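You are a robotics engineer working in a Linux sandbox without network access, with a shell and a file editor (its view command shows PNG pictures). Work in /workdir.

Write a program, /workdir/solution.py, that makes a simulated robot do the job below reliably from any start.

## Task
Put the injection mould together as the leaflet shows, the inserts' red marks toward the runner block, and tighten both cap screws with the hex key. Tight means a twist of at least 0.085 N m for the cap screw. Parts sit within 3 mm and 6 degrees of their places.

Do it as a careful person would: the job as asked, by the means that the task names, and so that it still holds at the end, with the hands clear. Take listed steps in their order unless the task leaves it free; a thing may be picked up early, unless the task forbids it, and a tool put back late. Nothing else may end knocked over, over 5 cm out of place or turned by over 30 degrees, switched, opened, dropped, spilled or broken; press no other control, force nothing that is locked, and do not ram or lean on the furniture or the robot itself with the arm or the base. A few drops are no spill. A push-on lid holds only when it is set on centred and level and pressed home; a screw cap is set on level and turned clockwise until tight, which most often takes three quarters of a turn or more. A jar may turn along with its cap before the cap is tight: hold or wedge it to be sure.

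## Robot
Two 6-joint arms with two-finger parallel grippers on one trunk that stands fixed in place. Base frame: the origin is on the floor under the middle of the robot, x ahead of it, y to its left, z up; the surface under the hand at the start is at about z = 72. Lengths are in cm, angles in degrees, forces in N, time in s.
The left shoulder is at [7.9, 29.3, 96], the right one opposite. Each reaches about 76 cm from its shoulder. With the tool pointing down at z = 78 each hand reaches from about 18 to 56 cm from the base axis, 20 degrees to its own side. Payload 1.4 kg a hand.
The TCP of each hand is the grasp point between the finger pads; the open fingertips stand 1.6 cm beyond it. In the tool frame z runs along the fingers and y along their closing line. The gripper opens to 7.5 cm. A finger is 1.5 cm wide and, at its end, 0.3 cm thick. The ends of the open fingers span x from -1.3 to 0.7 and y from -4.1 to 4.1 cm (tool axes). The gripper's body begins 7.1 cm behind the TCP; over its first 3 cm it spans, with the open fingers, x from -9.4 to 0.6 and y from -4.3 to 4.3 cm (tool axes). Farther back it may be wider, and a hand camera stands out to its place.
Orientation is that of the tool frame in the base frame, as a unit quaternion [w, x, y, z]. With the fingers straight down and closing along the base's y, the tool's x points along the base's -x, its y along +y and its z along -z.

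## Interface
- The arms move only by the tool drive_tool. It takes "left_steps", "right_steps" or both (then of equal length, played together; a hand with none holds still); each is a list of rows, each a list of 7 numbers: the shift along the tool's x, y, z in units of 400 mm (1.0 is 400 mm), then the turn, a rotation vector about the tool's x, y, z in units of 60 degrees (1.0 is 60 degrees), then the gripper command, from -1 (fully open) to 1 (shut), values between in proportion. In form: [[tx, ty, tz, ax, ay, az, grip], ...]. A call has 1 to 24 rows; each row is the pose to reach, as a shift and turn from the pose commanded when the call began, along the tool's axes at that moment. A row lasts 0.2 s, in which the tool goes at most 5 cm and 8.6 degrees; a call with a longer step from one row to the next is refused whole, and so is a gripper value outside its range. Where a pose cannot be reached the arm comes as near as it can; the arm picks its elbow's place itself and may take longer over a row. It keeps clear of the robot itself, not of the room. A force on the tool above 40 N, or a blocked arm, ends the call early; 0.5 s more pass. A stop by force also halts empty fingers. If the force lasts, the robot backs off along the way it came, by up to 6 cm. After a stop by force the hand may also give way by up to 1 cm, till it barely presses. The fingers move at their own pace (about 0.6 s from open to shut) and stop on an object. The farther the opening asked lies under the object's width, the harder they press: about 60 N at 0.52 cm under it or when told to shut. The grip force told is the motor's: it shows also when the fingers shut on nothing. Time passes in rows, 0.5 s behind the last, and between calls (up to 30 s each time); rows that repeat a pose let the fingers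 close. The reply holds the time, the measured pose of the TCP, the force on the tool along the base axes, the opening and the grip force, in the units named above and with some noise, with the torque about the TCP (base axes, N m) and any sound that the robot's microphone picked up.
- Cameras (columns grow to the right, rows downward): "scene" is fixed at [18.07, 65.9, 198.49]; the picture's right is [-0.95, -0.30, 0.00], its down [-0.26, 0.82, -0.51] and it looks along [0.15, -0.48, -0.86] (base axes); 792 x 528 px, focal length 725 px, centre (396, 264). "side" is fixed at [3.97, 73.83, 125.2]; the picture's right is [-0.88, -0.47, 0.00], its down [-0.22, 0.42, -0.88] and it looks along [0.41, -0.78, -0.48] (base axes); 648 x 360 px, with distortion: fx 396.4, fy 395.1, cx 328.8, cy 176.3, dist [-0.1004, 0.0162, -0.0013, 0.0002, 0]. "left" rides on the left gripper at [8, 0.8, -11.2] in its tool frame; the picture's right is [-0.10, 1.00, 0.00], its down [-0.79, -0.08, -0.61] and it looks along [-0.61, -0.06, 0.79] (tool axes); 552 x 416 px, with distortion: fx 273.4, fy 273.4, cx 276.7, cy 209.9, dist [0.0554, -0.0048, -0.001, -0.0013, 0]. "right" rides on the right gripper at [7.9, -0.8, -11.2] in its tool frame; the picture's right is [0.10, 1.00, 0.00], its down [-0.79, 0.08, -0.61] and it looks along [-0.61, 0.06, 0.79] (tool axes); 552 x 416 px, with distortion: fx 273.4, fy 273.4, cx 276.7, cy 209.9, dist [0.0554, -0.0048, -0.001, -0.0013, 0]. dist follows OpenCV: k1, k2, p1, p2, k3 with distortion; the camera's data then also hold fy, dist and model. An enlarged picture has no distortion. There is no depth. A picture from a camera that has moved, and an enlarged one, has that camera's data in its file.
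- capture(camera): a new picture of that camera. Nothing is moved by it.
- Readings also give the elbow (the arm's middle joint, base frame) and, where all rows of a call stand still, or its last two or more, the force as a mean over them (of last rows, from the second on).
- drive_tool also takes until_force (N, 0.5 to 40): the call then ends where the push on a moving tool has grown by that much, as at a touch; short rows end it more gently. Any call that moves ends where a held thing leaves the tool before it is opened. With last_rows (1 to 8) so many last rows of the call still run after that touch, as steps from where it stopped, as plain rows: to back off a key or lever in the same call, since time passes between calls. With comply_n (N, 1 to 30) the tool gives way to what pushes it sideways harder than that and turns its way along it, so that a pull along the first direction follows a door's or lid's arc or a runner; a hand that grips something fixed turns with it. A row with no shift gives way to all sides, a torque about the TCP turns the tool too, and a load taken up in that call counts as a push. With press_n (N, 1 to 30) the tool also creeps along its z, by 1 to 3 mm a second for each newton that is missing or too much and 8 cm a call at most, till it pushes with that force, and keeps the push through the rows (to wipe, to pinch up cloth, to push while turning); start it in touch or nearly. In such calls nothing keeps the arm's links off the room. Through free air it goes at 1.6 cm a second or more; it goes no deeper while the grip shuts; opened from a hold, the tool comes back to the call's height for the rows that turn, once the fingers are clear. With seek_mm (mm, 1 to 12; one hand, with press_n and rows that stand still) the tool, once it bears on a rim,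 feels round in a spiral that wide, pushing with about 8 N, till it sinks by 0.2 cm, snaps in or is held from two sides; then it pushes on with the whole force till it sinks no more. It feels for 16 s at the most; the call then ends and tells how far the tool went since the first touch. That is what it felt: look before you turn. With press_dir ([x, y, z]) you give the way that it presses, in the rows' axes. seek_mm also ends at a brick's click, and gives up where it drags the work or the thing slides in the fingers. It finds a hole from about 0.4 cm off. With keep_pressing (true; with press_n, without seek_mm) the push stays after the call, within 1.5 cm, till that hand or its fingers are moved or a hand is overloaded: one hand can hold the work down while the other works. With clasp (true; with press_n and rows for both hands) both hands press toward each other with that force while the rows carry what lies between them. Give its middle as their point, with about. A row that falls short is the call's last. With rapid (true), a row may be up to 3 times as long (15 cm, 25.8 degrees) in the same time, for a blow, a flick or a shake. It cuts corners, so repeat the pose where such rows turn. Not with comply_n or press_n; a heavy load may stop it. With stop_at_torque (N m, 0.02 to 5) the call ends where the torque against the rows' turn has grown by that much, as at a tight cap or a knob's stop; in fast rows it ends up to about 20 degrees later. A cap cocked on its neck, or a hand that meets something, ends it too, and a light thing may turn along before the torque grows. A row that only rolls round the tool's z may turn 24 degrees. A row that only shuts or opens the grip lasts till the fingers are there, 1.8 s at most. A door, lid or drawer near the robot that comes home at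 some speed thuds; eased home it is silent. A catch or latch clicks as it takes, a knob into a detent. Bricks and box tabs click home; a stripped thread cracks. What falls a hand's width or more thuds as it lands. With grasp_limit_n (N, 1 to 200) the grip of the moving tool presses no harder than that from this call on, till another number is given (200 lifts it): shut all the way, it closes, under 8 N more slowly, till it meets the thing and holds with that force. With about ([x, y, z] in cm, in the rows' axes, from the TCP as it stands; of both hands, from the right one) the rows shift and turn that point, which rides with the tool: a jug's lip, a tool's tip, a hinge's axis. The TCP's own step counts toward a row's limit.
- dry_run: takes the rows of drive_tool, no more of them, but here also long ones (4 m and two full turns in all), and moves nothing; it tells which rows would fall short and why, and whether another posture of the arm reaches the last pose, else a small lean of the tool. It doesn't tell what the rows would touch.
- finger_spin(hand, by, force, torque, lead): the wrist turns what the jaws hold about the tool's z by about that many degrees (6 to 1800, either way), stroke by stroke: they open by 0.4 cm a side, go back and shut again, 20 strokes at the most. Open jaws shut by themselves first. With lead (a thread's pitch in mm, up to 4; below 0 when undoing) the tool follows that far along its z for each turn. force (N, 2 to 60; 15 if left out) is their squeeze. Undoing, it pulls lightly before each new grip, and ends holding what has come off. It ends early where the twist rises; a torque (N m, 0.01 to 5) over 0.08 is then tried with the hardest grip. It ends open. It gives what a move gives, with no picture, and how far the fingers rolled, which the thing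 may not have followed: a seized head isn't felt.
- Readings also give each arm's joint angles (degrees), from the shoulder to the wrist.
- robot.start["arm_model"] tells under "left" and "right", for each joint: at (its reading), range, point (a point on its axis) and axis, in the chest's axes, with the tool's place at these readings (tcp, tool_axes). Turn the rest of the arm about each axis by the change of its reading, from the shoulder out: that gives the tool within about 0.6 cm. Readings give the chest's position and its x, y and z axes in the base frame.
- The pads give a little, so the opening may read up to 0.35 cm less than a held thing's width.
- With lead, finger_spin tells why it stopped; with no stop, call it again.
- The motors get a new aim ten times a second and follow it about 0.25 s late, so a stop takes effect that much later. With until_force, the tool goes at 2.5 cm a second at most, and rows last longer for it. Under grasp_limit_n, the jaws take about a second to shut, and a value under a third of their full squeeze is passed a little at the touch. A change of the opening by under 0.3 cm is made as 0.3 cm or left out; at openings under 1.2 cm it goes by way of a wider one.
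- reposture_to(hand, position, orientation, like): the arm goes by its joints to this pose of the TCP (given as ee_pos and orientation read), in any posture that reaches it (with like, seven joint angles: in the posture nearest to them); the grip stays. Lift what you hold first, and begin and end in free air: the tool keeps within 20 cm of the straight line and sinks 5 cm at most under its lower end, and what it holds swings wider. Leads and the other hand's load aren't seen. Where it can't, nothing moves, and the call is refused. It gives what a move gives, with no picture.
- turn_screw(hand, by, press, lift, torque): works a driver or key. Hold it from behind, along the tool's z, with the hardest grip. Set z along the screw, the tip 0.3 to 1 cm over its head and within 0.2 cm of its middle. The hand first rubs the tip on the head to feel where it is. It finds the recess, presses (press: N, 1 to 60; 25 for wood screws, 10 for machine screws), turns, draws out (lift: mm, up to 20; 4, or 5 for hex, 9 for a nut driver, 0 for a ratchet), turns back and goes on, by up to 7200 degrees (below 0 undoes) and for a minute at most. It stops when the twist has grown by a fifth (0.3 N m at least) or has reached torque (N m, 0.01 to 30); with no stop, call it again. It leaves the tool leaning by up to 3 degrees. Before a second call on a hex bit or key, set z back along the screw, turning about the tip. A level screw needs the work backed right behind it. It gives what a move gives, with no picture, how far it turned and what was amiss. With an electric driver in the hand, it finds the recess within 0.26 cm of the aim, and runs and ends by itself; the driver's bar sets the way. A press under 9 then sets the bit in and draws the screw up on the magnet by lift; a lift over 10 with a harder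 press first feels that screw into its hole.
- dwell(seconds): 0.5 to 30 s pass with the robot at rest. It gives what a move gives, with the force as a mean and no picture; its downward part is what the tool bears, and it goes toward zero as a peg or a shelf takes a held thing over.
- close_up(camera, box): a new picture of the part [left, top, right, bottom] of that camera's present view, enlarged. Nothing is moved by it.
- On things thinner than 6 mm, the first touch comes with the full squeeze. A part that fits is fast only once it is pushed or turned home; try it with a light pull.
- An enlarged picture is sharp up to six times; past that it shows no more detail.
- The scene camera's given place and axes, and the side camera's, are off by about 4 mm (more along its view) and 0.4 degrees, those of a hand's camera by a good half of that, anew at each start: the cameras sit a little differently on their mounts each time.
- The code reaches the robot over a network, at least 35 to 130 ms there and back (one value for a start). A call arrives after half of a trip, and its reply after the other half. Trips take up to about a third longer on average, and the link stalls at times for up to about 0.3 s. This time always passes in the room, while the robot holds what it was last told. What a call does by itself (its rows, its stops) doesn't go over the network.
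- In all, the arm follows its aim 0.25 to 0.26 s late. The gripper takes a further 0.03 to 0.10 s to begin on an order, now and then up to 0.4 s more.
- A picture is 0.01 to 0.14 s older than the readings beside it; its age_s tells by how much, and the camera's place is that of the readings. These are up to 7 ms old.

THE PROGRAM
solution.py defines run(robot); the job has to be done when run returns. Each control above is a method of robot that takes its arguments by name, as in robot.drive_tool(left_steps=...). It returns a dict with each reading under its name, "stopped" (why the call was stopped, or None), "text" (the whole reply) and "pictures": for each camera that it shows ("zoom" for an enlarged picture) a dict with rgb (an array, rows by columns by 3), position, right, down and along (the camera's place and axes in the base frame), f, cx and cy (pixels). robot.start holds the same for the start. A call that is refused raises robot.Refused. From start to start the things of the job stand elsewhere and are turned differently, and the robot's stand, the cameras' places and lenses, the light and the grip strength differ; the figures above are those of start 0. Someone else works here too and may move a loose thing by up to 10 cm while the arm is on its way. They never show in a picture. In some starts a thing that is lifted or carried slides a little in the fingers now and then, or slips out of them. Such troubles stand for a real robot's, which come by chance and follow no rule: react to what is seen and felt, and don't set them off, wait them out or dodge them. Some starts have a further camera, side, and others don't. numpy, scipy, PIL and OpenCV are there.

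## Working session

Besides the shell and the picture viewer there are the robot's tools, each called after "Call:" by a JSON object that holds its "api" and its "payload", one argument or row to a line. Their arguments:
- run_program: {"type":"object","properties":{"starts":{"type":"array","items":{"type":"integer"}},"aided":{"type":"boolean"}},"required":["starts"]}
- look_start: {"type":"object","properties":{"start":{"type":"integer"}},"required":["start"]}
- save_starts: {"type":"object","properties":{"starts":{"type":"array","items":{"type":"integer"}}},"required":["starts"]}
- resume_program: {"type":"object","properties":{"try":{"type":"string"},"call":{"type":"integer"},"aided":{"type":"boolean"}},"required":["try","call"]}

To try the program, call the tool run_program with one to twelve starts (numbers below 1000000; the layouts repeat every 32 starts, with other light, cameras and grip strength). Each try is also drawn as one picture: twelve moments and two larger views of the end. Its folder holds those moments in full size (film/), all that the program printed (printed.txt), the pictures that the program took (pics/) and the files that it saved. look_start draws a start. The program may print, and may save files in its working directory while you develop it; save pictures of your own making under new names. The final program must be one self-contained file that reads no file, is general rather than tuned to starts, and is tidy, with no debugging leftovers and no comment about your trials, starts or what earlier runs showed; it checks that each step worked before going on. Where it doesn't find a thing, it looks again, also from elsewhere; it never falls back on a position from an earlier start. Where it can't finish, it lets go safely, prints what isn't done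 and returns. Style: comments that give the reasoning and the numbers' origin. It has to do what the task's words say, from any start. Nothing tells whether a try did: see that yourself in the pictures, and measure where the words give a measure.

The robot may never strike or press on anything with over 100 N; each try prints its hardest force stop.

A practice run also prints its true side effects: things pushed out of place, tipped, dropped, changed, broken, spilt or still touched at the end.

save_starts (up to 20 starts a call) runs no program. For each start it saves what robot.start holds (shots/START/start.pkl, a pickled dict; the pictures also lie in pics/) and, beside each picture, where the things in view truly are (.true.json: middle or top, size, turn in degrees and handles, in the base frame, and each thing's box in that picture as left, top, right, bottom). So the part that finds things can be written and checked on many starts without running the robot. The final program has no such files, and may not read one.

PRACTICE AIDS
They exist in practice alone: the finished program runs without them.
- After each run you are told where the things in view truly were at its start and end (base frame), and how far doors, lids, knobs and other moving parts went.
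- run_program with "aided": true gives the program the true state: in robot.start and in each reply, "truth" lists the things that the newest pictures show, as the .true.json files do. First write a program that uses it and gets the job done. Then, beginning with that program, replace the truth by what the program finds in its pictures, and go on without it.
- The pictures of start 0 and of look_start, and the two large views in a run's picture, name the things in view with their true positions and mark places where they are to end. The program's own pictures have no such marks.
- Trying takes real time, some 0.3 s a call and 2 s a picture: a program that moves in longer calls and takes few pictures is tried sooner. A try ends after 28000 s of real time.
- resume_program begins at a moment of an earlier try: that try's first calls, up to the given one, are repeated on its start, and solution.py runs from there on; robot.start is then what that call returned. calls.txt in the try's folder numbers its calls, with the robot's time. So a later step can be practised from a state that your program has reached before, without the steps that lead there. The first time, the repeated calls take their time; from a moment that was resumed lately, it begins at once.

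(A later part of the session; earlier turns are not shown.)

```bash
cd /workdir && sed -n 211,420p src/55_finding.py && cat src/70_job.py
```

```text
    shown = (view.inside(view.project(points)) & ~view.hidden(points, bench.screens(part))).mean()
    likely = (has_its_colours(view, part) and marks_agree(bench, view, part) and part.middle()[0] > TABLE_AREA[0][0] - 0.7
              and (part.kind is not INSERT or part.T[2, 2] > 0.8 or part.lost))
    return likely * min(part.match, view.outlines[0].weakest_side() + 0.35, shown + 0.3)


def sought(bench):
    """For each kind, a missing part that may lie loose."""
    return {p.kind: p for p in sorted(bench.missing(), key=lambda p: p.lost) if p.lost or not p.kind.homes}


def identify(bench, arm, points, least):
    """Settles in an enlarged picture which missing part lies about these points, and how.
    Tells whether something was seen there that is worth another look."""
    missing = sought(bench)
    for _ in range(2):
        view = arm.picture(points, 1.5)
        eye, middle = view.T[:3, 3], (points.min(0) + points.max(0)) / 2
        spot = view.on_level(view.project(middle), points[:, 2].min())[0]
        evidence = Evidence(view, max(1.0, view.scale(middle) / 15), bench.bases(), bench.lying_about())
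        fits = []
        for score, kind, T in guesses(evidence, missing, bench.things(), spot, 1.0, 8):
            part = missing[kind]
            part.T = T
            if score > 0 and len(fits) < 8 and has_its_colours(view, part) and bench.track(view, part, resting_doubt(part, 0.15, 4, 0.15)):
                settle(bench, part, eye - middle)
                if bench.track(view, part, resting_doubt(part, 0.05, 2)):
                    fits.append(((part.match - 0.6 - 0.06 * part.has_fallen()) * part.length, certainty(bench, view, part), part, part.T))
            part.T = None
        if not fits:
            return False
        _, sure, part, T = max(fits, key=lambda f: (f[1] > least, f[0]))
        points = at(T, part.kind.points)
        if view.inside(view.project(points)).all():
            break
    if sure > least:
        part.T, part.only_view = T, None
        settle(bench, part, eye - middle)
        if way_off_mat(part.middle(), part.kind.radius + 0.7) is not None or part.lost:
            part.only_view = view
    return 0.4 < sure <= least


def in_plain_view(view, points, bodies=()):
    uv = view.project(points)
    near = np.linalg.norm(points - view.T[:3, 3], axis=1) < 42
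    return near & view.inside(uv, 14) & (uv[:, 1] < 0.55 * view.height) & ~view.hidden(points, list(bodies))


def detect(bench, arm, view, least):
    """Finds what missing parts this picture shows: in their racks first, then lying loose. Returns the doubtful places."""
    for part in bench.missing():
        for T in part.kind.homes:
            points = at(T, part.kind.points)
            if in_plain_view(view, points).mean() > 0.9 and all(norm(p.middle() - at(T, part.kind.middle)) > 1 for p in bench.lying_about()):
                part.T, near = T, arm.picture(points)
                if bench.track(near, part, spread(0.15, 0.15, 0.05, 1, 1, 1)) and part.match > least - 0.15 and has_its_colours(near, part):
                    break
                part.T = None
    missing, things = sought(bench), bench.things()
    evidence = Evidence(view, 1, bench.bases(), bench.lying_about() + [bench.leaflet])
    spots, lost = table_grid(bench, 2.0), [p.kind for p in bench.missing() if p.lost]
    spots = spots[in_plain_view(view, spots) & ((spots[:, 2] <= 0) | bool(lost))]
    spots = spots[evidence.has_corners(spots, 3.2 if PILLAR in lost else 1.8)]      # a lying pillar has corners at its ends alone
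    found = [g for spot in spots for g in guesses(evidence, missing, things, spot, 1.1)]
    tried, doubtful = [], []
    for score, kind, T in sorted(found, key=lambda f: -f[0]):
        middle = at(T, kind.middle)
        if score < 0.6 or len(tried) > 9:
            break
        taken = any(min(s.clearance(at(inv(p.T), middle)) for s in p.shape.solids) < (0.1 if p.fitted else 0.8) for p in bench.lying_about())
        if (not taken and all(norm(middle - other) > 2 for other in tried)
                and any(p.kind is kind for p in bench.missing()) and has_its_colours(view, Part(kind, T))):
            tried.append(middle)
            if identify(bench, arm, at(T, kind.points), least):
                doubtful.append(middle)
    return doubtful


def table_grid(bench, step):
    """Places where a part may lie: not under the leaflet, and not far beyond the hands' reach."""
    grid = np.array([(x, y, 0) for x in np.arange(*TABLE_AREA[0], step) for y in np.arange(*TABLE_AREA[1], step)])
    grid[:, 2] = support(bench, grid)
    far = np.min([np.linalg.norm((grid - arm.shoulder())[:, :2], axis=1) for arm in bench.arms], 0)
    return grid[(far < FARTHEST) & (LEAFLET_STAND.clearance(grid + Z) > -0.7)]


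def nooks(bench):
    """Places close beside the things on the table. What rolls ends there, and is hidden from one side."""
    grid = table_grid(bench, 0.5)
    things = bench.things()
    room = np.concatenate([things.clearance(some + 0.9 * Z) for some in np.array_split(grid, 20)])
    return grid[(grid[:, 2] <= 0) & (room > 0.35) & (room < 0.85)][::5]


def look_toward(bench, spot, variety, arms, unlike=None):
    """Takes a camera to where it has the spot clear of the fingers and 26 cm off, or 36 if it can't get so near; if
    possible with nothing in between and from another side than the eye `unlike`. Returns its arm, or None."""
    options, around = [], {arm: Surroundings(bench, arm, alone=True) for arm in arms}
    screens = Crowd([(s, b.T) for b in bench.screens() for s in b.shape.solids
                     if s.clearance(at(inv(b.T), spot)) > 0.3])
    for arm, (distance, dislike) in itertools.product(arms, ((26, 0), (36, 30))):
        sight = at(arm.mount, distance * unit([0, -0.42, 1]))
        poses = np.array([pose(R, spot - R @ sight) for R in
                          (rot(yaw * Z) @ rot(-lean * Y) @ DOWN for yaw in range(-120, 121, 15) for lean in (-12, 0, 12, 24, 36))])
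        costs = pose_costs(arm, poses) + variety * bench.chance.random(len(poses)) + np.abs(arm.joints(poses) - arm.q).max(1) / 150
        ways = unit((poses @ arm.mount)[:, :3, 3] - spot)
        costs += 6 * np.any([screens.clearance(spot + far * ways) < 0.1 for far in np.arange(0.5, 6, 0.5)], 0)
        if unlike is not None:
            costs += 60 * np.maximum(ways @ unit(unlike - spot) - 0.6, 0) ** 2
        options += [(cost + dislike, arm, T) for cost, T in zip(costs, poses) if cost < NEVER and T[2, 3] > 9]
    free = ((arm, T) for _, arm, T in sorted(options, key=lambda o: o[0]) if min(around[arm].room(arm.joints(T), arm.opening)) > 3)
    for arm, T in itertools.islice(free, 3):
        try:
            bench.go(arm, T)
            return arm
        except Setback as setback:
            print(setback)
    return None


def second_look(bench, part):
    """One picture doesn't tell whether a part is on the mat, beside it or tilted over its edge.
    A second one from another side does, where one can be had. If that shows no such part, it counts as lost."""
    kind, first, middle, looked = part.kind, part.only_view, part.middle(), False
    part.only_view = None
    sight = unit(middle - first.T[:3, 3])
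    points = np.r_[part.points() + sight, part.points() - sight]
    for count in range(3):
        arm = look_toward(bench, middle, 2.5 * count, bench.arms, first.T[:3, 3])
        if arm is None or not bench.look(arm).located:
            continue
        views, others, looked = [first, arm.picture(points)], bench.lying_about(part), True
        evidence = [Evidence(v, max(1.0, v.scale(middle) / 15), bench.bases(), others) for v in views]
        turned = ways_to_lie(part, middle, bench.things(part))
        turned[:, :3, 3] = middle - turned[:, :3, :3] @ kind.middle
        layers = [shift(depth * sight) @ turned for depth in np.arange(-1.2, 1.3, 0.3)]
        scores = np.concatenate([sum(e.scores(kind.shape, poses, 0.2)[0] for e in evidence) for poses in layers])
        fits = []
        for _, _, T in best_unlike(kind, scores, np.concatenate(layers), 6):
            part.T = T
            fit(views, [part], part, T, np.linalg.inv(resting_doubt(part, 0.3, 9, 0.3)), bench.fixtures + others, 14)
            T, sure, matches, worth = part.T, [], [], 0
            for view in views:      # each camera's place is a little off, so each picture is judged by itself
                seen = bench.track(view, part, spread(0.05, 0.05, 0.05, 0.3, 0.3, 0.3))
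                sure.append(certainty(bench, view, part) if seen else 0)
                matches.append(part.match)
                part.T, worth = T, worth + (part.match - 0.5 - 0.06 * part.has_fallen()) * part.length
            if min(sure) > 0.6 or min(sure) > 0 and max(sure) > 0.8 and min(matches) > 0.8:
                fits.append((worth, T))
        if fits:
            part.T = seen = max(fits, key=lambda f: f[0])[1]
            settle(bench, part, Z)
            if part.T[2, 3] > seen[2, 3] + 0.2:      # it doesn't rest on the mat's edge but leans against it
                part.T = seen
            return
    if looked:
        part.T, part.lost = None, True


def forget_moved(bench, arm, view):
    """What falls may knock other loose parts aside, and is overlooked where they are thought to be."""
    for part in bench.lying_about():
        if not part.fitted and in_plain_view(view, part.points(), bench.lying_about(part)).all():
            if not bench.track(arm.picture(part.points()), part, resting_doubt(part, 0.1, 2)):
                part.T, part.lost = None, True


def search(bench, enough, near, rounds=3):
    """Looks over the table, from a place outward, till enough() has been found. Each round
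    looks from other sides, and is a little less particular."""
    def settled(last=False):
        if enough() or last:
            for part in bench.lying_about():
                if part.only_view is not None:
                    second_look(bench, part)
        return enough()
    for count in range(rounds):
        cells = np.r_[table_grid(bench, 3.0), nooks(bench)] if any(p.lost for p in bench.missing()) else table_grid(bench, 3.0)
        neighbours = np.linalg.norm(cells[:, None] - cells, axis=2) < 9
        unseen, doubtful, second_looks = np.ones(len(cells), bool), [], 0
        while (doubtful or unseen.any()) and not settled():
            again = bool(doubtful)
            if again:
                spot, second_looks = doubtful.pop(), second_looks + 1
            else:
                worth = (neighbours @ unseen.astype(float)) * unseen * np.exp(-np.linalg.norm(cells - near, axis=1) / 20)
                spot = cells[worth.argmax()]
            arm = look_toward(bench, spot, 2.5 * (count + again), bench.arms)
            unseen &= np.linalg.norm(cells - spot, axis=1) > (5 if arm is None else 3)
            if arm is not None:
                view = bench.look(arm)
                if count and view.located:
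                    forget_moved(bench, arm, view)
                doubtful += detect(bench, arm, view, 0.76 - 0.06 * count)
                doubtful = [d for k, d in enumerate(doubtful) if second_looks < 8 and all(norm(d - e) > 4 for e in doubtful[:k])
                            and not (again and norm(d - spot) < 4) and all(norm(d - p.middle()) > 2.5 for p in bench.lying_about())]
                unseen &= ~in_plain_view(view, cells + 0.25 * Z, bench.screens())
        for part in bench.missing():
            part.lost = True
    return settled(last=True)
# ---------------------------------------------------------------- the job

# The leaflet's steps: the kind of part, its place, and the heights over that at which it can catch on the way in.
STEPS = ([(BRASS, shift(0, 0, 0.5), [1.1]), (RUNNER, pose(rot(90 * Z), (0, 0, POCKET_FLOOR)), [2.3, 1.2])]
         + [(INSERT, pose(rot(90 * side * Z), (0, 3.6 * side, POCKET_FLOOR)), [1.2]) for side in (-1, 1)]
         + [(CORE, shift(*hole, 2.6), [1.2]) for hole in CORE_HOLES]
         + [(PILLAR, shift(*hole, 0.6), [2.2]) for hole in PILLAR_HOLES]
         + [(PLATE, PLATE_SEAT, [2.2])]
         + [(SCREW, shift(*hole, SCREW_START + SCREW.drop), [PLATE_TOP - SCREW_START - SCREW.drop]) for hole in SCREW_HOLES]
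         + [(BUSH, shift(0, 0, INSERT_TOP), [1.4]), (RING, shift(0, 0, PLATE_TOP), [1.4])])


def get_ready(bench):
    """Finds the station, measures each hand's camera against the plain mat, and looks the table over."""
    find_station(bench)
    for arm in bench.arms[::-1]:
        for count in range(6):
            if look_toward(bench, np.array([-6.0, 15 * arm.side, 0]), 2.5 * count, [arm]):
                measured = bench.measure_mount(arm)
                if bench.look(arm).located and measured:
                    break
        if not arm.located:
            raise Setback(f"the {arm.name} hand's camera doesn't make out the station")
    search(bench, lambda: not bench.missing(), np.zeros(3))


def open_hand(bench, arm, opening):
    """Leaves the hand empty, open and clear. What it holds isn't let fall, but lowered onto what is under it."""
    with suppress(Setback):
        if arm.held is not None:
            skin = at(arm.tool() @ arm.grasp, arm.held.kind.skin)
            arm.follow(arm.line(raised(arm.tool(), (support(bench, skin) - skin[:, 2]).max()), 0.6))
            arm.held.T = arm.tool() @ arm.grasp
    arm.held = None
    with suppress(Setback):
        arm.set_grip(opening)
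        if min(Surroundings(bench, arm).room(arm.q, arm.opening)) < 2.5:
            rise(arm)


def free_hand(bench, move):
    """Tells whether the hand, in getting free, laid its part down in good order."""
    if move.arm.held is not None:
        try:
            rise(move.arm)
            put_aside(bench, move)
            return True
        except Setback as setback:
            print(setback)
    open_hand(bench, move.arm, max(move.opening))
    return False


def seen_in_mould(bench, part, goal):
    """Looks from another side whether a part is in its place after all, or has stuck on its way in."""
    arm = look_toward(bench, at(goal, part.kind.middle), 2.5, bench.arms)
    if arm is None or not bench.look_at_mould(arm).located:
        return False
    goal = bench.in_mould(goal)
    part.T, points, fits = None, at(goal, part.kind.points), []
    view = bench.look(arm, np.r_[points, points + 2 * Z], 1.5)
    for height in (0, 0.6, 1.2, 1.8):
        part.T = raised(goal, height)
        if seen_seated(bench, view, part, goal, spread(0.05, 0.05, 0.3, 2, 2, 2)) and part.match > 0.65:
            fits.append((part.match - 0.06 * height, part.T))
    if fits:
        part.T = max(fits, key=lambda f: f[0])[1]
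    return bool(fits)


def find_again(bench, kind, near):
    search(bench, lambda: all(p.kind is not kind for p in bench.missing()), near * (1, 1, 0))


def recover(bench, part, move):
    """After a setback: frees the hand, and finds out anew where the part is."""
    if free_hand(bench, move):
        return
    near, goal = part.middle(), raised(move.end, -part.kind.drop)
    if move.last and part.kind is not KEY and norm(near - at(goal, part.kind.middle)) < 4 and seen_in_mould(bench, part, goal):
        return
    part.T, part.lost = None, True
    detect(bench, move.arm, bench.look(move.arm), 0.76)
    find_again(bench, part.kind, near)


def lies_at(part, goal):
    """Whether a part is at this pose, as closely as the task asks."""
    return any(norm(off[:3]) < 0.3 and norm(off[3:] * (1, 1, not part.kind.round)) < 6
               for off in map(twist, inv(goal) @ part.T @ part.kind.turns))


def bring(bench, kind, goal, finish):
    """Carries a part of this kind to the goal, by way of the mat if it needs another hand
    or grasp. finish(move) sets it down there. Returns the part."""
    def loose():
        return [p for p in bench.lying_about() if p.kind is kind and not p.fitted]
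    shunned, doubted = [], False
    for _ in range(12):
        if not loose() and not search(bench, loose, goal[:3, 3]):
            raise Setback(f"no {kind.name} is to be found")
        plans = [(moves, p) for p in loose() for moves in [plan_moves(bench, p, goal, shunned)] if moves]
        if not plans and doubted:
            raise Setback(f"the {kind.name} is out of reach")
        if not plans:       # it may have been seen wrongly
            part, doubted = loose()[0], True
            near, part.T, part.lost = part.middle(), None, True
            find_again(bench, kind, near)
            continue
        (move, *_), part = min(plans, key=lambda plan: len(plan[0]))
        try:
            take(bench, part, move)
            if move.last:
                finish(move)
                return part
            lay_down(bench, move)
            shunned = []
        except Setback as setback:
            print(setback)
            shunned.append((move.arm, move.grasp))
            recover(bench, part, move)
            if part.T is not None and lies_at(part, raised(goal, -kind.drop)):
                return part
    raise Setback(f"the {kind.name} couldn't be brought to its place")


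def assemble(bench, kind, goal, rims):
    part = bring(bench, kind, goal, lambda move: fit_in(bench, move, rims))
    # It stands level on its seat; only its play sideways is taken from the pictures.
    goal = raised(goal, -kind.drop)
    off = min(map(twist, inv(goal) @ part.T @ kind.turns), key=norm)
    part.T, part.fitted = goal @ from_twist(off * (1, 1, 0, 0, 0, 1)), True


def key_on_rests(bench):
    """Sees to it that the key lies on its rests, and returns its pose there."""
    key = bench.first(KEY)
    if key.T is None:
        search(bench, lambda: key.T is not None, KEY_HOME[:3, 3])
    if key.T is None or (np.abs(twist(inv(KEY_HOME) @ key.T)) > (0.9, 0.5, 1.0, 8, 10, 12)).any():
        bring(bench, KEY, KEY_HOME, lambda move: lay_down(bench, move))
    return KEY_HOME @ from_twist(twist(inv(KEY_HOME) @ key.T) * (1, 0, 1, 0, 1, 0))


def tighten(bench, screw):
    """Tightens a screw with the key. Having rolled in the jaws, the key has to be taken anew from its rests
    for more work. The screw is tight once its flats show that it has stayed behind the turning hand."""
    arm, key, unrolled = bench.arms[1], bench.first(KEY), None
    stroke = finger_stroke(bench, arm, screw)
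    grasp = max(WORKING_GRASPS, key=lambda g: min(arm.joints(KEY_HOME @ g.G)[2], 55))      # the first with the elbow well bent
    for count in range(9):
        move = Move(arm, grasp, key_on_rests(bench), KEY_HOME, (1.9, 1.9), True)
        flats = look_into(bench, arm, screw, stroke[(len(stroke) // 2 + 7 * count) % len(stroke)])
        if flats is None:
            continue
        if unrolled is not None and 7 < (flats - unrolled) % 60 < 45:
            return
        try:
            unrolled = None
            take(bench, key, move)
            unrolled = work_key(bench, arm, screw, flats)
            lay_down(bench, move)
        except Setback as setback:
            print(setback)
            recover(bench, key, move)
    raise Setback("a cap screw couldn't be tightened")


def work_plan(bench):
    """The job's steps in their order: what each is called, what does it, and whether later ones depend on it."""
    steps = [("looking the table over", lambda: get_ready(bench), True)]
    for step in STEPS:
        if step[0] is BUSH:
            steps.append(("running the cap screws down", lambda: run_down(bench), True))
        steps.append((f"fitting a {step[0].name}", functools.partial(assemble, bench, *step), True))
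    steps += [("tightening a cap screw", functools.partial(tighten, bench, p), False) for p in bench.parts if p.kind is SCREW]
    return steps + [("laying the hex key on its rests", lambda: key_on_rests(bench), False)]


def work_through(bench, steps):
    undone = []
    while steps:
        name, step, needed = steps.pop(0)
        try:
            step()
        except Exception as trouble:      # whatever it was, the hands have to be left empty and clear
            print(trouble)
            undone.append(name)
            for arm in bench.arms:
                open_hand(bench, arm, min(arm.opening + 1.2, 7.5))
            if needed:
                break
    for arm in bench.arms:
        with suppress(Setback):
            bench.park(arm)
    undone += [name for name, _, _ in steps]
    print("Not done: " + "; ".join(undone) if undone else "The mould is together, and both cap screws are tight.")


def run(robot):
    bench = Bench(robot)
    work_through(bench, work_plan(bench))
```

```bash
cd /workdir && cat src/60_handling.py src/65_screws.py
```

```text
# ---------------------------------------------------------------- taking a part and putting it somewhere

def raised(T, rise=HOVER):
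    return shift(0, 0, rise) @ T


def slide(arm, T, step=0.6):
    # Friction and sag leave the hand within 0.7 cm. To go on from farther off could drag the mould along.
    arm.arrive(arm.line(T, step), 1.3)


def rise(arm, height=HOVER):
    slide(arm, raised(arm.tool(), height), 0.8)


def close_in(arm, T, locate, sideways, height):
    """Brings the pads to their place at T(), looking again after every step."""
    lag, blocked, stuck, floor = np.zeros(3), 0, 0, arm.floor.copy()
    for count in range(14):
        # Joints that break loose in jumps could go to and fro for ever, so it gets less particular.
        miss, before, ease = arm.miss(T(), PADS), arm.q, 1 + max(count - 2, 0) / 4
        if blocked < 2 and (abs(miss[2]) > min(height * ease, 0.5) or norm(miss[:2]) > 0.5 or abs(miss[3]) > 5):
            target = shift(lag) @ T()
            slide(arm, target)
            lag = np.clip(0.5 * lag + 0.6 * arm.miss(target, PADS)[:3], -0.3, 0.3) / ease
            blocked += miss[2] < -height and arm.tool()[2, 3] > arm.tool(before)[2, 3] - 0.04     # a fingertip is on the table
        elif stuck < 3 and arm.nudge(miss[[0, 1, 3]], arm.sweep(PADS)[[0, 1, 3]], (min(sideways * ease, 0.3), 2.0)):
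            stuck = stuck + 1 if np.abs(arm.q - before)[3:].max() < 0.04 else 0
        else:
            break
        locate()
    if stuck > 1:        # what held the wrist was not its own friction
        arm.floor = floor
    if norm(arm.miss(T(), PADS)[:3]) > 0.6:
        raise Setback(f"the {arm.name} hand doesn't get to its place")


def reach_round(bench, part, move):
    """Puts the open fingers round a part. It is measured anew after every step of the hand."""
    arm, G = move.arm, move.approach
    part.T = move.begin
    arm.set_grip(move.opening[0])
    bench.go(arm, raised(part.T @ G))
    bench.look(arm)

    def locate(doubt=0.15):
        # A picture tells little of distance and tilt. So that these can't drift, each fit begins with the tilt
        # that the part was found with, and where its line of sight passes closest by the place that it was found at.
        middle, turned = at(move.begin, part.kind.middle), rotvec(part.T[:3, :3] @ move.begin[:3, :3].T) * Z
        off, sight, tie = part.middle() - middle, part.middle() - arm.camera()[:3, 3], weights(0.3, 0.3, 0.1)
        part.T = shift(off - sight * (sight @ tie @ off) / (sight @ tie @ sight)) @ turn_about(middle, rot(turned)) @ move.begin
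        view = arm.picture(part.points(), 3.3 * doubt + 0.5)
        if not any(bench.track(view, part, resting_doubt(part, d, 12 * d, 0.1)) for d in (doubt, 2 * doubt)):
            if view.hidden(part.points(), bench.screens(part)).mean() < 0.7:
                raise Setback(f"the {part.kind.name} isn't where it was")
            bench.look(arm)      # behind another thing, it is reached by the station's marks
        return view
    if not marks_agree(bench, locate(0.3), part):
        raise Setback(f"the {part.kind.name} lies another way round")
    # First to where the fingertips are just over the part, then down round it.
    over = part.points()[:, 2].max() + 0.45 - at(part.T @ G, [(0.6, 0, 1.6), (-0.5, 0, 1.6)])[:, 2].min()
    close_in(arm, lambda: raised(part.T @ G, over), locate, 0.15, 0.4)
    close_in(arm, lambda: part.T @ G, locate, 0.12, 0.13)


def check_hold(bench, arm):
    """Makes sure that the part is still in the fingers, and finds out whether it has slid."""
    kind = arm.held.kind
    points = at(arm.grasp, kind.points)
    if kind is KEY:      # its end on the camera's side is enough; the fingers hide the other one
        points = points[points[:, 0] > -0.3]
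    view = arm.picture(at(arm.tool(), points), 1.2)
    if not bench.measure_grasp(arm, view, (-0.5, 0.5, -1, 1)):
        raise Setback(f"the {kind.name} isn't held as it should be")


def take(bench, part, move):
    arm, G = move.arm, move.grasp.G
    reach_round(bench, part, move)
    arm.set_grip(0)
    if not 0.95 * move.grasp.width - 0.35 < arm.opening < move.grasp.width + 0.2:      # pads and fingers give
        raise Setback(f"the fingers didn't close on the {part.kind.name}")
    # Closing centres the part and turns it square to the pads; the rest stays as it was seen.
    off = twist(inv(shift(PADS)) @ inv(arm.tool()) @ part.T @ G @ shift(PADS)) * (1, 0, 1, 0, 1, 0)
    arm.held, arm.held_width, arm.slipped, part.lost = part, arm.opening, False, False
    arm.grasp = arm.gripped = shift(PADS) @ from_twist(off) @ inv(shift(PADS)) @ inv(G)
    rise(arm)
    check_hold(bench, arm)


def watch(bench, arm):
    """A picture that shows both the held part and what is under it."""
    points = at(arm.tool() @ arm.grasp, arm.held.kind.points)
    bench.measure_grasp(arm, bench.look(arm, np.r_[points, points - Z], 3.0))


def line_up(bench, arm, T, within):
    """Brings the held part to where the shoulder alone will lower it onto T, and tells how far that
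    is. On a straight way down the joints break loose one after another, and the part strays by
    2 or 3 mm; a single joint's arc is slanted, but sure."""
    lag, touch, stuck, floor = np.zeros(3), 0.0, 0, arm.floor.copy()
    for _ in range(18):
        foot, held, before = arm.grasp[:3, 3], arm.held, arm.q
        sweep, miss = arm.sweep(foot), arm.miss(T @ inv(arm.grasp), foot)
        slant = sweep[:3, 1] / sweep[2, 1]
        landing = np.array([[1, 0, -slant[0], 0], [0, 1, -slant[1], 0], [0, 0, 0, 1]])
        gap = held.points()[:, 2].min() - T[2, 3] - touch
        if stuck > 2 and gap < 0.45:      # the wrist doesn't budge: the part is lower than it seems, and touches
            touch, gap, stuck, arm.floor = touch + gap, 0, 0, floor.copy()
        if gap < 0.2:
            back_off(arm, 0.5 - gap)
        elif gap > 1.05 or norm((landing @ miss)[:2]) > 0.6 or angle_between(held.T[:3, 2], T[:3, 2]) > 2.5:
            target = shift((0.6 + touch) * slant + lag) @ T @ inv(arm.grasp)
            if gap < 0.6:
                back_off(arm, 0.9 - gap)
            slide(arm, target)
            lag = 0.5 * lag + 0.6 * arm.miss(target, foot)[:3]
        elif arm.nudge(landing @ miss, landing @ sweep, within):
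            stuck = stuck + 1 if np.abs(arm.q - before)[3:].max() < 0.04 else 0
        else:
            break
        watch(bench, arm)
    return -miss[2] - touch


def shaken(arm, aims, size, roll=0.0):
    """The aims with a circling of the wrist laid over them, by so many degrees more than its friction."""
    phase = np.arange(len(aims))[:, None] * np.pi / 4 - (0, np.pi / 2, 0)
    circling = np.clip(1.42 * np.cos(phase * (1, 1, 1.5)), -1, 1) * (arm.friction()[3:] + np.c_[size]) * (1, 1, roll)
    return aims + np.pad(circling, ((0, 0), (3, 0)))


def shoulder_aims(arm, rise):
    """Aims with which the shoulder alone raises the fingertips so far."""
    step = rise / arm.sweep(PADS)[2, 1]
    return arm.q + np.outer(np.sign(step) * arm.friction()[1] + step * np.array([0.3, 0.6, 1, 1]), np.eye(6)[1])


def dip(arm, gap, force):
    """Aims that lower the held part across a gap by the shoulder alone, and press it down lightly."""
    aims = shoulder_aims(arm, -gap - 0.1)
    aims[-1] -= force * arm.sweep(arm.grasp[:3, 3])[2] / RAD / 100 * SOFTNESS * (0, 1, 1, 1, 1, 0)
    return aims


def try_rim(arm, gap, roll):
    """Sets the held part on a rim. The wrist then circles more and more, so that the part slides
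    round till it drops in, and the arm follows it down a little."""
    aims = dip(arm, gap, 2.0)
    lower = aims[-1] + arm.joints(raised(arm.tool(), -0.7)) - arm.q
    lower[2] += np.sign(lower[2] - aims[-1, 2]) * arm.friction()[2]
    circles = np.r_[np.tile(aims[-1], (16, 1)), np.linspace(aims[-1], lower, 8)]
    arm.drive([*aims, *shaken(arm, circles, np.r_[np.linspace(0.1, 0.8, 16), np.full(8, 0.3)], roll), lower])


def back_off(arm, height):
    """Up by the shoulder alone. It breaks loose in steps of some millimetres, or not at once."""
    begin = arm.tool()[2, 3]
    for more in (0, 0.15, 0.3, 0.5):
        left = height - (arm.tool()[2, 3] - begin)
        if left > 0.4 * height:
            arm.drive(shoulder_aims(arm, left + more))


def press_down(arm, T, roll):
    """Lowers the held part along its guide to a little under T, shaking it so that it can't wedge."""
    path = arm.line(raised(T, -0.5) @ inv(arm.grasp), 0.2)
    aims = np.r_[path, np.tile(path[-1], (6, 1))] + np.sign(path[-1] - arm.q) * arm.friction() * (0, 1, 1, 0, 0, 0)
    arm.drive([*shaken(arm, aims, np.full(len(aims), 0.1), roll), aims[-1]])


def let_go(arm, opening):
    part, arm.held = arm.held, None
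    part.T = arm.tool() @ arm.grasp
    arm.drive([arm.q])
    arm.set_grip(opening)
    rise(arm)


def seat(bench, arm, goal, rims):
    """Lowers the held part into its place, past the rims: the heights over that place at which it can catch."""
    part, rims = arm.held, list(rims)
    top, roll = rims[-1], 0.0 if part.kind.round else 1.0
    within = (0.05, 3.0 if part.kind.round or part.kind is KEY else min(0.35, 2.5 / part.kind.radius))
    misses, presses, error, aside = 0, 0, np.zeros(3), np.zeros(3)
    watch(bench, arm)
    while misses < 7:
        if rims:
            target = raised(goal, rims[0])
            try_rim(arm, line_up(bench, arm, shift(error + aside) @ target, within), roll)
            watch(bench, arm)
            off = part.T[:3, 3] - target[:3, 3]
            if off[2] - error[2] < -min(0.4, 0.6 * rims[0]):
                rims, aside = rims[1:], np.zeros(3)
                continue
            # It rests on the rim, so its height is known: what the picture says beyond that is an error, for the
            # most part along the line of sight. The next try aims against the miss, and a little round about.
            sight = unit(part.T[:3, 3] - arm.camera()[:3, 3])
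            error = (Z - sight * (1, 1, 0)) * np.clip(off[2], -0.3, min(0.15 * (misses + 1), 0.5))
            missed, misses = (off - error - aside) * (1, 1, 0), misses + 1
            aside = -0.5 * unit(missed) * min(norm(missed), 0.2) + 0.06 * (misses > 1) * (rot(110 * misses * Z) @ X)
        elif part.T[2, 3] - goal[2, 3] - error[2] < (0.1, 0.2, 0.3, top - 0.45)[presses]:
            return
        elif presses < 3:
            press_down(arm, goal, roll)
            presses += 1
            watch(bench, arm)
        else:
            rise(arm, 1.5)
            rims, misses, presses = [top], misses + 1, 0
            watch(bench, arm)
    raise Setback(f"the {part.kind.name} doesn't go in")


def seen_seated(bench, view, part, goal, doubt):
    """Fits a part that is in the mould. It can't be deeper than its seat, whatever the picture says."""
    seen = bench.track(view, part, doubt) and marks_agree(bench, view, part)
    part.T = raised(part.T, np.clip(goal[2, 3] - part.T[2, 3], 0, 0.3))
    return seen


def fit_in(bench, move, rims):
    arm, part = move.arm, move.arm.held
    bench.go(arm, raised(move.end, rims[0] + 2) @ inv(arm.grasp))
    check_hold(bench, arm)
    bench.look_at_mould(arm)
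    seat(bench, arm, bench.in_mould(move.end), rims)
    let_go(arm, move.opening[1])
    bench.look_at_mould(arm)
    part.T = goal = bench.in_mould(raised(move.end, -part.kind.drop))
    seen = seen_seated(bench, bench.look(arm, part.points(), 1.5), part, goal, spread(0.04, 0.04, 0.2, 0.5, 0.5, 0.7))
    if not seen or norm(part.T[:3, 3] - goal[:3, 3]) > 0.25:
        raise Setback(f"the {part.kind.name} isn't in its place")


def lay_down(bench, move):
    arm, part = move.arm, move.arm.held
    bench.go(arm, raised(move.end) @ inv(arm.grasp))
    bench.look(arm)
    check_hold(bench, arm)
    slide(arm, raised(move.end, 0.3) @ inv(arm.grasp))
    bench.look(arm)
    now, then = (at(T, part.kind.points)[:, 2].min() for T in (arm.tool() @ arm.grasp, move.end))
    arm.drive(dip(arm, now - then, 1.5))
    let_go(arm, move.opening[1])
    part.T = shift(*(part.T[:2, 3] - move.end[:2, 3]), 0) @ move.end
    bench.look(arm)
    view = arm.picture(part.points())
    if not bench.track(view, part, resting_doubt(part, 0.2, 4)) or part.match < 0.65 or not marks_agree(bench, view, part):
        raise Setback(f"the {part.kind.name} didn't stay as it was laid")


def put_aside(bench, move):
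    """Lays the held part down on the mat, wherever the grasp that it is in allows."""
    arm, part = move.arm, move.arm.held
    if move.grasp in WORKING_GRASPS:
        return lay_down(bench, move)
    places = stopovers(bench, part, 8) + ([] if part.kind.homes else [move.begin])
    poses = (np.reshape(places, (-1, 1, 4, 4)) @ part.kind.turns).reshape(-1, 4, 4)
    costs, around = pose_costs(arm, poses @ move.grasp.G), Surroundings(bench, arm)
    for k in np.argsort(costs)[:60]:
        cramped, opening = hand_room(around, poses[k] @ move.grasp.G, move.grasp.width)
        if costs[k] + cramped < NEVER:
            return lay_down(bench, Move(arm, move.grasp, move.begin, poses[k], (opening, opening), False))
    raise Setback(f"there is no room for laying the {part.kind.name} down")
# ---------------------------------------------------------------- running the screws down and tightening them

THREAD = 360 * (SCREW_START - SCREW_HOME) / 0.1       # degrees to go, at a pitch of 1 mm
LIGHT_GRIP = 9       # N; the pads then slip on a screw's head at about 0.035 N m, well under "tight"


def recess_angle(bench, view, screw):
    """Sets a screw's place right, and tells the heading of the flats in its recess, or None if they don't show. The
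    recess's far walls and floor have edges in six directions, so the picture's slopes are averaged sixfold."""
    height = screw.T[2, 3]       # this is known better than a picture tells it
    if not bench.track(view, screw, spread(0.08, 0.08, 0.2, 0.3, 0.3, 1)):
        return None
    top = at(screw.T, SCREW_LENGTH * Z)
    screw.T = shift(*view.on_level(view.project(top), height + SCREW_LENGTH)[0, :2], height)
    x, y = np.meshgrid(*[np.linspace(-0.4, 0.4, 65)] * 2)
    grid = np.dstack([x, y, 0 * x])
    grey = view.sample(view.project(top + grid.reshape(-1, 3)).reshape(65, 65, 2)).mean(2)
    slope = np.dstack(np.gradient(cv2.GaussianBlur(grey, (0, 0), 1.2))) @ (1j, 1)
    far = grid @ unit((top - view.T[:3, 3]) * (1, 1, 0)) > -0.05
    weight = np.abs(slope) ** 2 * far * (np.hypot(x, y) < 0.26)
    mean = (weight * np.exp(6j * np.angle(slope))).sum() / (weight.sum() + 1e-9)
    return np.angle(mean) / RAD / 6 if abs(mean) > 0.25 else None


def clockwise_turns(bench, arm, T, G, every=1):
    """The longest run of turns of the pose T about its z, 5 degrees apart and clockwise, in which
    the tool at G is within reach and the arm is clear of all. It begins at one of every so many."""
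    turns = np.array([T @ turn(angle * Z) for angle in range(240, -181, -5)])
    around, spare = Surroundings(bench, arm, alone=True), np.array([4, 4, 1.5, 4, 4, 4])
    free = [(np.abs(q - (LOWEST + HIGHEST) / 2) < (HIGHEST - LOWEST) / 2 - spare).all() and q[2] > 36
            and min(around.room(arm.joints(raised(tool, 2)), 1.0, load=False)) > 0.5
            for tool, q in zip(turns @ G, arm.joints(turns @ G))] + [False]
    return max((turns[k:free.index(False, k)] for k in range(0, len(turns), every)), key=len)


def odd_steps(most):
    """How many 5-degree steps make the longest odd multiple of 30 degrees that is no more than so many."""
    return int(most - 6) // 12 * 12 + 6


def finger_stroke(bench, arm, screw):
    """The tool's poses for one stroke, the fingertips just over the plate. A far screw needs a leaning hand.
    A stroke is an odd multiple of 30 degrees, so that the hexagon shows whether the screw has followed."""
    best = []
    for lean in (0, 15, 25, 35):
        G = Grasp(1.0, 0.18 + 0.3 * np.sin(lean * RAD), (0.3 if lean else 0.05, 0, 1.6), lean=-lean).G
        turns = clockwise_turns(bench, arm, shift(*screw.T[:2, 3], PLATE_TOP), G)
        count = odd_steps(len(turns) - 1) + 1
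        if count > len(best):
            best = turns[(len(turns) - count) // 2:][:count] @ G
    if len(best) == 0:
        raise Setback("a cap screw is out of reach")
    return best


def look_into(bench, arm, screw, tool):
    """Brings the hand over a screw, and tells the heading of its flats."""
    try:
        bench.go(arm, raised(tool, 2.5))
    except Setback as setback:
        print(setback)
        return None
    bench.look_at_mould(arm)
    return recess_angle(bench, arm.picture(screw.points()), screw)


def twirl(bench, arm, screw, stroke, force):
    """One stroke of the fingers on a screw's head. False if they didn't get hold of it."""
    def locate():
        bench.look(arm, at(screw.T, circle(0.5, SCREW_LENGTH)), 3.0)
    held = False
    try:
        if norm(arm.miss(raised(stroke[0], 2.5), PADS)[:3]) > 2:
            return False
        close_in(arm, lambda: raised(stroke[0], 1.3), locate, 0.25, 0.5)
        close_in(arm, lambda: stroke[0], locate, 0.3, 0.13)
        arm.set_grip(0, grasp_limit_n=force)
        arm.drive([arm.q] * 2)
        held = abs(arm.opening - 0.95) < 0.2
        if held:
            arm.follow(arm.joints(stroke[1:]))
    except Setback as setback:
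        print(setback)
    arm.set_grip(2.0, grasp_limit_n=200)
    rise(arm, 2.5)
    return held


def run_down(bench):
    """Turns both screws in with the fingertips, and leaves the last 35 to 95 degrees to the key. They stand beyond
    the inserts that carry the plate, so one that got far ahead would lever it up: the one behind is turned next."""
    arm, screws = bench.arms[1], [p for p in bench.parts if p.kind is SCREW]
    strokes = {screw: finger_stroke(bench, arm, screw) for screw in screws}
    turned, hitches, last = dict.fromkeys(screws, 0), dict.fromkeys(screws, 0), dict.fromkeys(screws, (None, 0))
    arm.set_grip(2.0)
    while screws:
        screw = min(screws, key=turned.get)
        flats, (before, asked) = look_into(bench, arm, screw, strokes[screw][0]), last[screw]
        lost = 0 if None in (flats, before) else wrap(flats - before + asked, 60)
        stuck = abs(lost) > 20
        turned[screw] -= asked if stuck else lost
        hitches[screw] += stuck
        screw.T = shift(*screw.T[:2, 3], SCREW_START - turned[screw] / 3600)
        steps = odd_steps(min(len(strokes[screw]) - 1, (THREAD - 35 - turned[screw]) / 5))
        if steps < 0 or (stuck and turned[screw] > THREAD - 300):
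            screws.remove(screw)
        elif hitches[screw] > 5:
            raise Setback("a cap screw doesn't run down")
        elif twirl(bench, arm, screw, strokes[screw][:steps + 1], LIGHT_GRIP + 3 * hitches[screw]):
            last[screw] = flats, 5 * steps
            turned[screw] += 5 * steps
        else:
            last[screw] = None, 0
            hitches[screw] += 1


def key_thickness(bench, arm):
    """How much thicker than its shape the held key looks. The camera looks between the jaws,
    so this grows by 0.04 cm as the hexagon rolls onto its corners there."""
    view = arm.picture(at(arm.tool() @ arm.grasp, [0 * Z, 3.5 * Z]), 0.3)
    if not bench.measure_grasp(arm, view):
        raise Setback("the hex key isn't held as it should be")
    return 2 * view.outlines[0].swell / view.scale(arm.held.T[:3, 3])


def draw_key_out(arm, head):
    """A key that is wound up binds in the recess. It is turned back by its play of 5 degrees, and shaken out."""
    for back in (5.0, 1.5, 1.0):
        slide(arm, turn_about(head, rot(back * Z)) @ arm.tool())
        path = arm.line(raised(arm.tool(), 1.3), 0.12)
        aims = path + np.sign(path[-1] - arm.q) * arm.friction() * (0, 1, 1, 0, 0, 0)
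        arm.drive([*shaken(arm, aims, np.full(len(aims), 0.1)), aims[-1]])
        if (arm.tool() @ arm.grasp)[2, 3] > head[2] + 0.2:
            return rise(arm, 1.5)
    raise Setback("the hex key is stuck in a screw")


def work_key(bench, arm, screw, flats):
    """Turns a screw in with the held key, stroke by stroke, till the key rolls in the jaws. The arm can't feel
    so small a twist, but the hardest grip gives way at about 0.23 N m, over twice "tight", and that shows.
    Returns the heading that the screw's flats would have if the key had not rolled."""
    head, thin, narrow = at(screw.T, SCREW_LENGTH * Z), None, arm.opening
    for _ in range(8):
        floor = pose(rot(wrap(flats - 30, 60) * Z), head - RECESS_DEPTH * Z)
        turns = clockwise_turns(bench, arm, floor, inv(arm.grasp), 12)
        if len(turns) < 5:
            raise Setback("a cap screw is out of the key's reach")
        bench.go(arm, raised(turns[0], 2) @ inv(arm.grasp))
        check_hold(bench, arm)
        if arm.slipped:       # the picture doesn't tell whether it has slid or swung, so it has to be taken anew
            raise Setback("the hex key has moved in the fingers")
        bench.look(arm)
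        seat(bench, arm, turns[0], [RECESS_DEPTH])
        if norm(arm.held.T[:2, 3] - head[:2]) > 0.45:
            raise Setback("the hex key has missed the screw")
        thin, rolled = key_thickness(bench, arm) if thin is None else thin, 0
        pressed = raised(arm.tool(), -0.6)       # by about 2.5 N
        for step in range(1, len(turns)):
            arm.follow([arm.joints(turn_about(head, rot(-5 * step * Z)) @ pressed)])
            wider = abs(key_thickness(bench, arm) - thin) > 0.022 or arm.opening - narrow > 0.03
            rolled = rolled + 1 if wider else 0
            if rolled == 2:
                break
        flats = heading(arm.held.T[:3, 0]) + 30
        draw_key_out(arm, head)
        if rolled:
            return flats
    raise Setback("a cap screw doesn't get tight")
```

```bash
cd /workdir && cat dev/rec.py && cat dev/rep.sh && ls runs/048_start117 && grep -n -i -E "checkpoint|drop|another way" runs/048_start117/log.txt | head -40
```

```text
# dev: helpers for experiments on the robot
from lib import *
import lib,os,types
def truth_origin(robot):
    b=[t for t in robot.start['truth'] if t['name']=='brass sprue pin'][0]['centre'];return np.array([b[0]-2,b[1]-25.1,72.8])
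from t_plan import truth_parts,KINDS
_log=open('log.txt','w',buffering=1) if '/runs/' in os.getcwd() else sys.stdout
def log(*a): print(*a,file=_log)
EVENTS=[];SEEN=set()
def _print(*a):
    if a and isinstance(a[0],Exception) and not isinstance(a[0],Setback): a=(crash(),)
    log('PRINT',*a);EVENTS.append(' '.join(map(str,a)))
lib.print=_print
class Counted:
    """robot proxy: counts calls"""
    def __init__(s,robot,n=0): s.r=robot;s.n=n;s.start=robot.start;s.Refused=robot.Refused;s.time=0;s.most=1e9
    def __getattr__(s,name):
        f=getattr(s.r,name)
        def g(**k):
            assert s.n<s.most,'call limit'
            r=f(**k);s.n+=1;s.time=r.get('time',s.time);s.last=r
            if r.get('stopped'): log('    STOP',name,r['stopped'])
            odd=[l for l in r.get('text','').split('\n') if l and not l.startswith(('time','left_','right_','chest')) and 'of its own' not in l]
            odd=[l for l in odd if l[:25] not in SEEN or any(w in l.lower() for w in('crack','thud','click','hear','sound'))]
            for l in odd: SEEN.add(l[:25]);log('    TEXT',s.n,l[:200])
            return r
        return g
_n=[0];VIEWS=[];MOVES=[]
def snap(view,tag,extra=(),**meta):
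    os.makedirs('dbg',exist_ok=True);_n[0]+=1
    im=draw(view,list(getattr(view,'outlines',[]))+list(extra));cv2.putText(im,f'{_n[0]} {tag}',(4,im.shape[0]-6),0,.45,(0,255,0),1,cv2.LINE_AA)
    cv2.imwrite(f'dbg/{_n[0]:04d}_{tag.split()[0]}.jpg',im)
    if meta: VIEWS.append(dict(n=_n[0],T=view.T,call=getattr(view,'call',None),hiders=[h.T for h in view.hiders],**meta))
def _patch():
    look,track,jerk,follow,picture=Bench.look,Bench.track,Arm.jerk,Arm.follow,Arm.picture
    def picture2(arm,*a,**k):
        v=picture(arm,*a,**k);v.call=arm.robot.n;v.opening=arm.opening;v.arm=arm.name;return v
    def look2(b,arm,*a,**k):
        p=arm.tool()@shift(0,0,2);v=look(b,arm,*a,**k);v.look_outlines=getattr(v,'outlines',[]);v.outlines=[]
        n=sum(len(o.uv) for o in v.look_outlines);g=sum(o.good.sum() for o in v.look_outlines if hasattr(o,'good'))
        if not a: snap(v,f'look {v.located}',v.look_outlines,kind=None,ok=v.located,opening=arm.opening)
        log(f'  look {"" if a else "#%d"%_n[0]} {arm.name} t={b.robot.time} ok={v.located} {g}/{n}',twist(inv(p)@arm.tool()@shift(0,0,2)))
        return v
    def track2(b,view,part,doubt,*a,**k):
        T=part.T;ok=track(b,view,part,doubt,*a,**k);d=twist(inv(T)@part.T)
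        snap(view,f'track {part.kind.name} {ok} {part.match:.2f}',getattr(view,'look_outlines',[]),kind=part.kind.name,P=part.T,ok=ok,match=part.match,opening=getattr(view,'opening',0),held=any(a.held is part for a in b.arms))
        log(f'  track #{_n[0]} {part.kind.name} {ok} {part.match:.2f}/{part.seen}',d);return ok
    def jerk2(a,change):
        q=a.q;jerk(a,change);log('    jerk',change[-3:],'->',a.q-q)
    def follow2(a,path,**k):
        q=a.q;ff=np.sign(np.array(list(path))[-1]-q)*a.friction();r=follow(a,path,**k);path=np.array(list(path));t=a.tool(path[-1])
        MOVES.append((a.name,a.held.kind.name if a.held else None,q,path,a.q,0,ff-a.sag(a.q)))
        log('    follow',len(path),path[-1]-q,'err',a.q-path[-1],'tip',(a.tool()[:3,3]-t[:3,3]));return r
    Bench.look,Bench.track,Arm.jerk,Arm.follow,Arm.picture=look2,track2,jerk2,follow2,picture2
_patch()
def finish():
    pickle.dump(MOVES,open('moves.pkl','wb'));pickle.dump(VIEWS,open('views.pkl','wb'))
def aided_bench(robot):
    O=truth_origin(robot);b=Bench(Counted(robot))
    for a in b.arms: a.base=shift(-O)
    b.parts=truth_parts(robot.start['truth'],O)
    for p in b.parts:
        if p.kind is BRASS: p.T=shift(2,25.1,.4)
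        if p.kind is PILLAR: p.T=shift(*min(PILLAR_RACK_HOLES,key=lambda h:abs(h[1]-p.T[1,3])),.4)
        if p.kind is BUSH: p.T=shift(-7.5,-30.5,1.17)
    for a in b.arms: b.park(a)
    for a in b.arms: log('mount',b.measure_mount(a),twist(a.mount));b.look(a)
    b.O=O;return b,O
def checkpoint(b,name):
    """state without robot, kinds by name"""
    arms=[{k:(b.parts.index(v) if k=='held' and v is not None else v) for k,v in a.__dict__.items() if k!='robot'} for a in b.arms]
    parts=[{**{k:v for k,v in p.__dict__.items() if k not in('shape','kind','only_view')},'kind':p.kind.name} for p in b.parts]
    pickle.dump(dict(arms=arms,parts=parts,n=b.robot.n,O=getattr(b,'O',None)),open(f'cp_{name}.pkl','wb'));log('CHECKPOINT',name,'call',b.robot.n)
def restore(robot,run,name,strict=True):
    d=pickle.load(open(f'/workdir/runs/{run}/cp_{name}.pkl','rb'));c=Counted(robot,d['n']);c.start=start(0);b=Bench(c);b.O=d['O']
    kinds={k.name:k for k in lib.__dict__.values() if isinstance(k,Kind)}
    b.parts=[]
    for p in d['parts']:
        q=Part(kinds[p.pop('kind')]);q.__dict__.update(p);b.parts.append(q)
    for a,s in zip(b.arms,d['arms']):
        a.__dict__.update(s)
        if a.held is not None: a.held=b.parts[a.held]
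        if '/runs/' in os.getcwd():
            q=a.q;a.read(robot.start);a.aim=a.aim if strict else None;assert not strict or np.abs(a.q-q).max()<3,('replay differs',a.q-q)
    c.time=robot.start['time']
    return b
def trace(*names):
    for n in names:
        def w(fn,n):
            def g(*a,**k):
                log('>',n,*[x.kind.name for x in a if isinstance(x,Part)]);r=fn(*a,**k)
                arm=[x for x in a if isinstance(x,Arm)]
                if arm and arm[0].held is not None: T=arm[0].tool()@arm[0].grasp;log('<',n,T[:3,3],rotvec(swing(Z,T[:3,2]))[:2],round(heading(T[:3,0]),1),arm[0].reply[arm[0].name+'_force'],'t',arm[0].reply['time'])
                return r
            return g
        f=w(getattr(lib,n),n);setattr(lib,n,f);globals()[n]=f
_cert=lib.certainty
def _cert2(b,v,p):
    c=_cert(b,v,p);log(f'    certainty {p.kind.name} {c:.2f} match {p.match:.2f}',p.middle());return c
lib.certainty=_cert2
def compare(b,i):
    """found parts against the saved truth of this layout"""
    O=origin(i%32)+[0,0,72.8];out=[]
    for p in b.lying_about():
        tr=[t for t in truth(i%32) if t['name']==p.kind.name and 'centre' in t]
        if not tr or p.kind is KEY: continue
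        t=min(tr,key=lambda t:norm(np.array(t['centre'])-O-p.middle()));d=p.middle()-(np.array(t['centre'])-O);tilt=angle_between(Z,p.T[:3,2])
        if p.kind.round and p.kind not in(SCREW,BUSH,RING): tilt=min(tilt,180-tilt);t['tilt']=min(t['tilt'],180-t['tilt'])
        yaw=wrap(heading(p.T[:3,0])-t['yaw']) if p.kind is INSERT else 0
        log('PART',p.kind.name,p.middle(),d,round(tilt),t['tilt'],round(yaw))
        if norm(d)>.6 or abs(tilt-t['tilt'])>8 or abs(yaw)>8: out.append(f"{p.kind.name} off {d} tilt {tilt:.0f}/{t['tilt']} yaw {yaw:.0f}")
    return out
def start_number():
    return int(os.getcwd().split('start')[-1].split('_')[0])
def crash():
    import traceback;t=traceback.format_exc();log(t);return 'CRASH '+' | '.join(l.strip() for l in t.splitlines()[-4:] if '^^' not in l)
def limit(b,n): b.robot.most=b.robot.n+n

def dev_run(robot,run=None,name=None,stop=None,most=4500,prep=None,tolerant=False):
    """the whole job with logs and checkpoints, or its rest from a checkpoint"""
    b=restore(robot,run,name,prep is None) if run else Bench(Counted(robot));limit(b,most);out=''
    if prep: prep(b)
    if 'truth' in robot.start and not run: b.O=truth_origin(robot)
    def wrapped(k,step):
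        def f():
            log('=== STEP',k,step[0],'t',b.robot.time,'call',b.robot.n,'cpu',round(time.process_time()));step[1]()
            if k==0: EVENTS.extend(compare(b,start_number()))
            checkpoint(b,str(k))
        return step[0],f,step[2] and not (tolerant and k not in (0,3,4,13))
    steps=[wrapped(k,s) for k,s in enumerate(work_plan(b))][int(name)+1 if run else 0:stop]
    try: work_through(b,steps)
    except Exception: out=crash()
    finally: finish();log('END t',b.robot.time,'cpu',time.process_time());E=[e for e in EVENTS if 'slipped out' not in e and 'screw off' not in e];print(out,[e[:60] for e in E[:5]+E[5:][-2:]],len(E),len(EVENTS))
_pm=lib.plan_moves
def _pm2(b,p,*a):
    m=_pm(b,p,*a);log('PLAN',p.kind.name,p.middle(),None if m is None else [(x.arm.name,p.kind.grasps.index(x.grasp),round(angle_between(-Z,(x.begin@x.approach)[:3,2])),x.opening,x.end[:3,3],'skew' if not np.allclose(x.approach,x.grasp.G) else '') for x in m]);return m
lib.plan_moves=_pm2
def _tr(r): return [(t['centre'],t['yaw']) for t in r.get('truth',[]) if t['name']=='cap screw']
_kt,_li=lib.key_thickness,lib.look_into
def _kt2(b,a):
    w=_kt(b,a);T=a.held.T;log('KEY',round(heading(T[:3,0]),1),T[:3,3],'open',a.opening,'w %.3f'%w,(a.aim-a.q)[3:],_tr(b.robot.last));return w
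def _li2(b,a,s,t):
    f=_li(b,a,s,t);log('FLATS',s.T[:3,3],f,_tr(b.robot.last));return f
lib.key_thickness,lib.look_into=_kt2,_li2

def drop_test(choose,seed=0):
    """dev only: opens the fingers for a moment in the first long carry of the chosen parts, to practise the recovery"""
    rng=np.random.default_rng(seed);done=set();travel,call=Bench.travel,Arm.call;armed={}
    def travel2(b,arm,q):
        p=arm.held
        if p is not None and id(p) not in done:
            done.add(id(p))
            if choose(p,rng): armed[arm.name]=int(rng.integers(3,14))
        try: return travel(b,arm,q)
        finally: armed.clear()
    def call2(arm,control,**k):
        if control!='drive_tool' or arm.name not in armed: return call(arm,control,**k)
        n=armed.pop(arm.name);key=arm.name+'_steps';rows=[list(r) for r in k[key]];n=min(n,len(rows)-3);rows=rows[:n+3]
        g=float(np.clip(1-(arm.opening+1.2)/3.75,-1,1))
        for r in rows[max(n,0):]: r[6]=g
        call(arm,control,**{key:rows});call(arm,control,**{key:[[0,0,0,0,0,0,g]]*2})
        r=dict(call(arm,control,**{key:[[0,0,0,0,0,0,1.0]]*5}));r['stopped']='dropped (test)'
        log('DROP',arm.held.kind.name,'row',n,arm.tool()[:3,3]);return r
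    Bench.travel,Arm.call=travel2,call2
#!/bin/bash
# summary of a batch: rep.sh 040
for d in /workdir/runs/$1_start*; do echo "## ${d##*start} $(grep -E '^END' $d/log.txt | cut -c1-22) calls $(wc -l < $d/calls.txt) survey $(grep -m1 'STEP 1 ' $d/log.txt | awk '{print $(NF-4)}')"; grep -E "^(=== STEP|PRINT|    STOP|    TEXT.*(heard|leant|reach))" $d/log.txt | awk '/^===/{s=$3;next} {sub(/^PRINT /,""); sub(/^ +/,""); print "   ["s"] " substr($0,1,90)}' | uniq -c | sed 's/^ *1 /  /;s/^ *\([0-9]\+\) /  \1x/' | head -${2:-12}; done
calls.txt
cp_0.pkl
cp_1.pkl
cp_2.pkl
dbg
film
film.png
log.txt
moves.pkl
pics
printed.txt
solution.py
views.pkl
878:CHECKPOINT 0 call 170
957:CHECKPOINT 1 call 248
976:DROP runner block row 4 [-4.62 38.49  6.23]
1102:CHECKPOINT 2 call 350
1126:DROP cavity insert row 9 [15.21 40.3   6.06]
1183:PRINT the cavity insert lies another way round
1238:PRINT the cavity insert lies another way round
1311:PRINT the cavity insert lies another way round
1368:PRINT the cavity insert lies another way round
1416:PRINT the cavity insert lies another way round
1464:PRINT the cavity insert lies another way round
1520:PRINT the cavity insert lies another way round
1582:PRINT the cavity insert lies another way round
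1641:PRINT the cavity insert lies another way round
1700:PRINT the cavity insert lies another way round
1748:PRINT the cavity insert lies another way round
```

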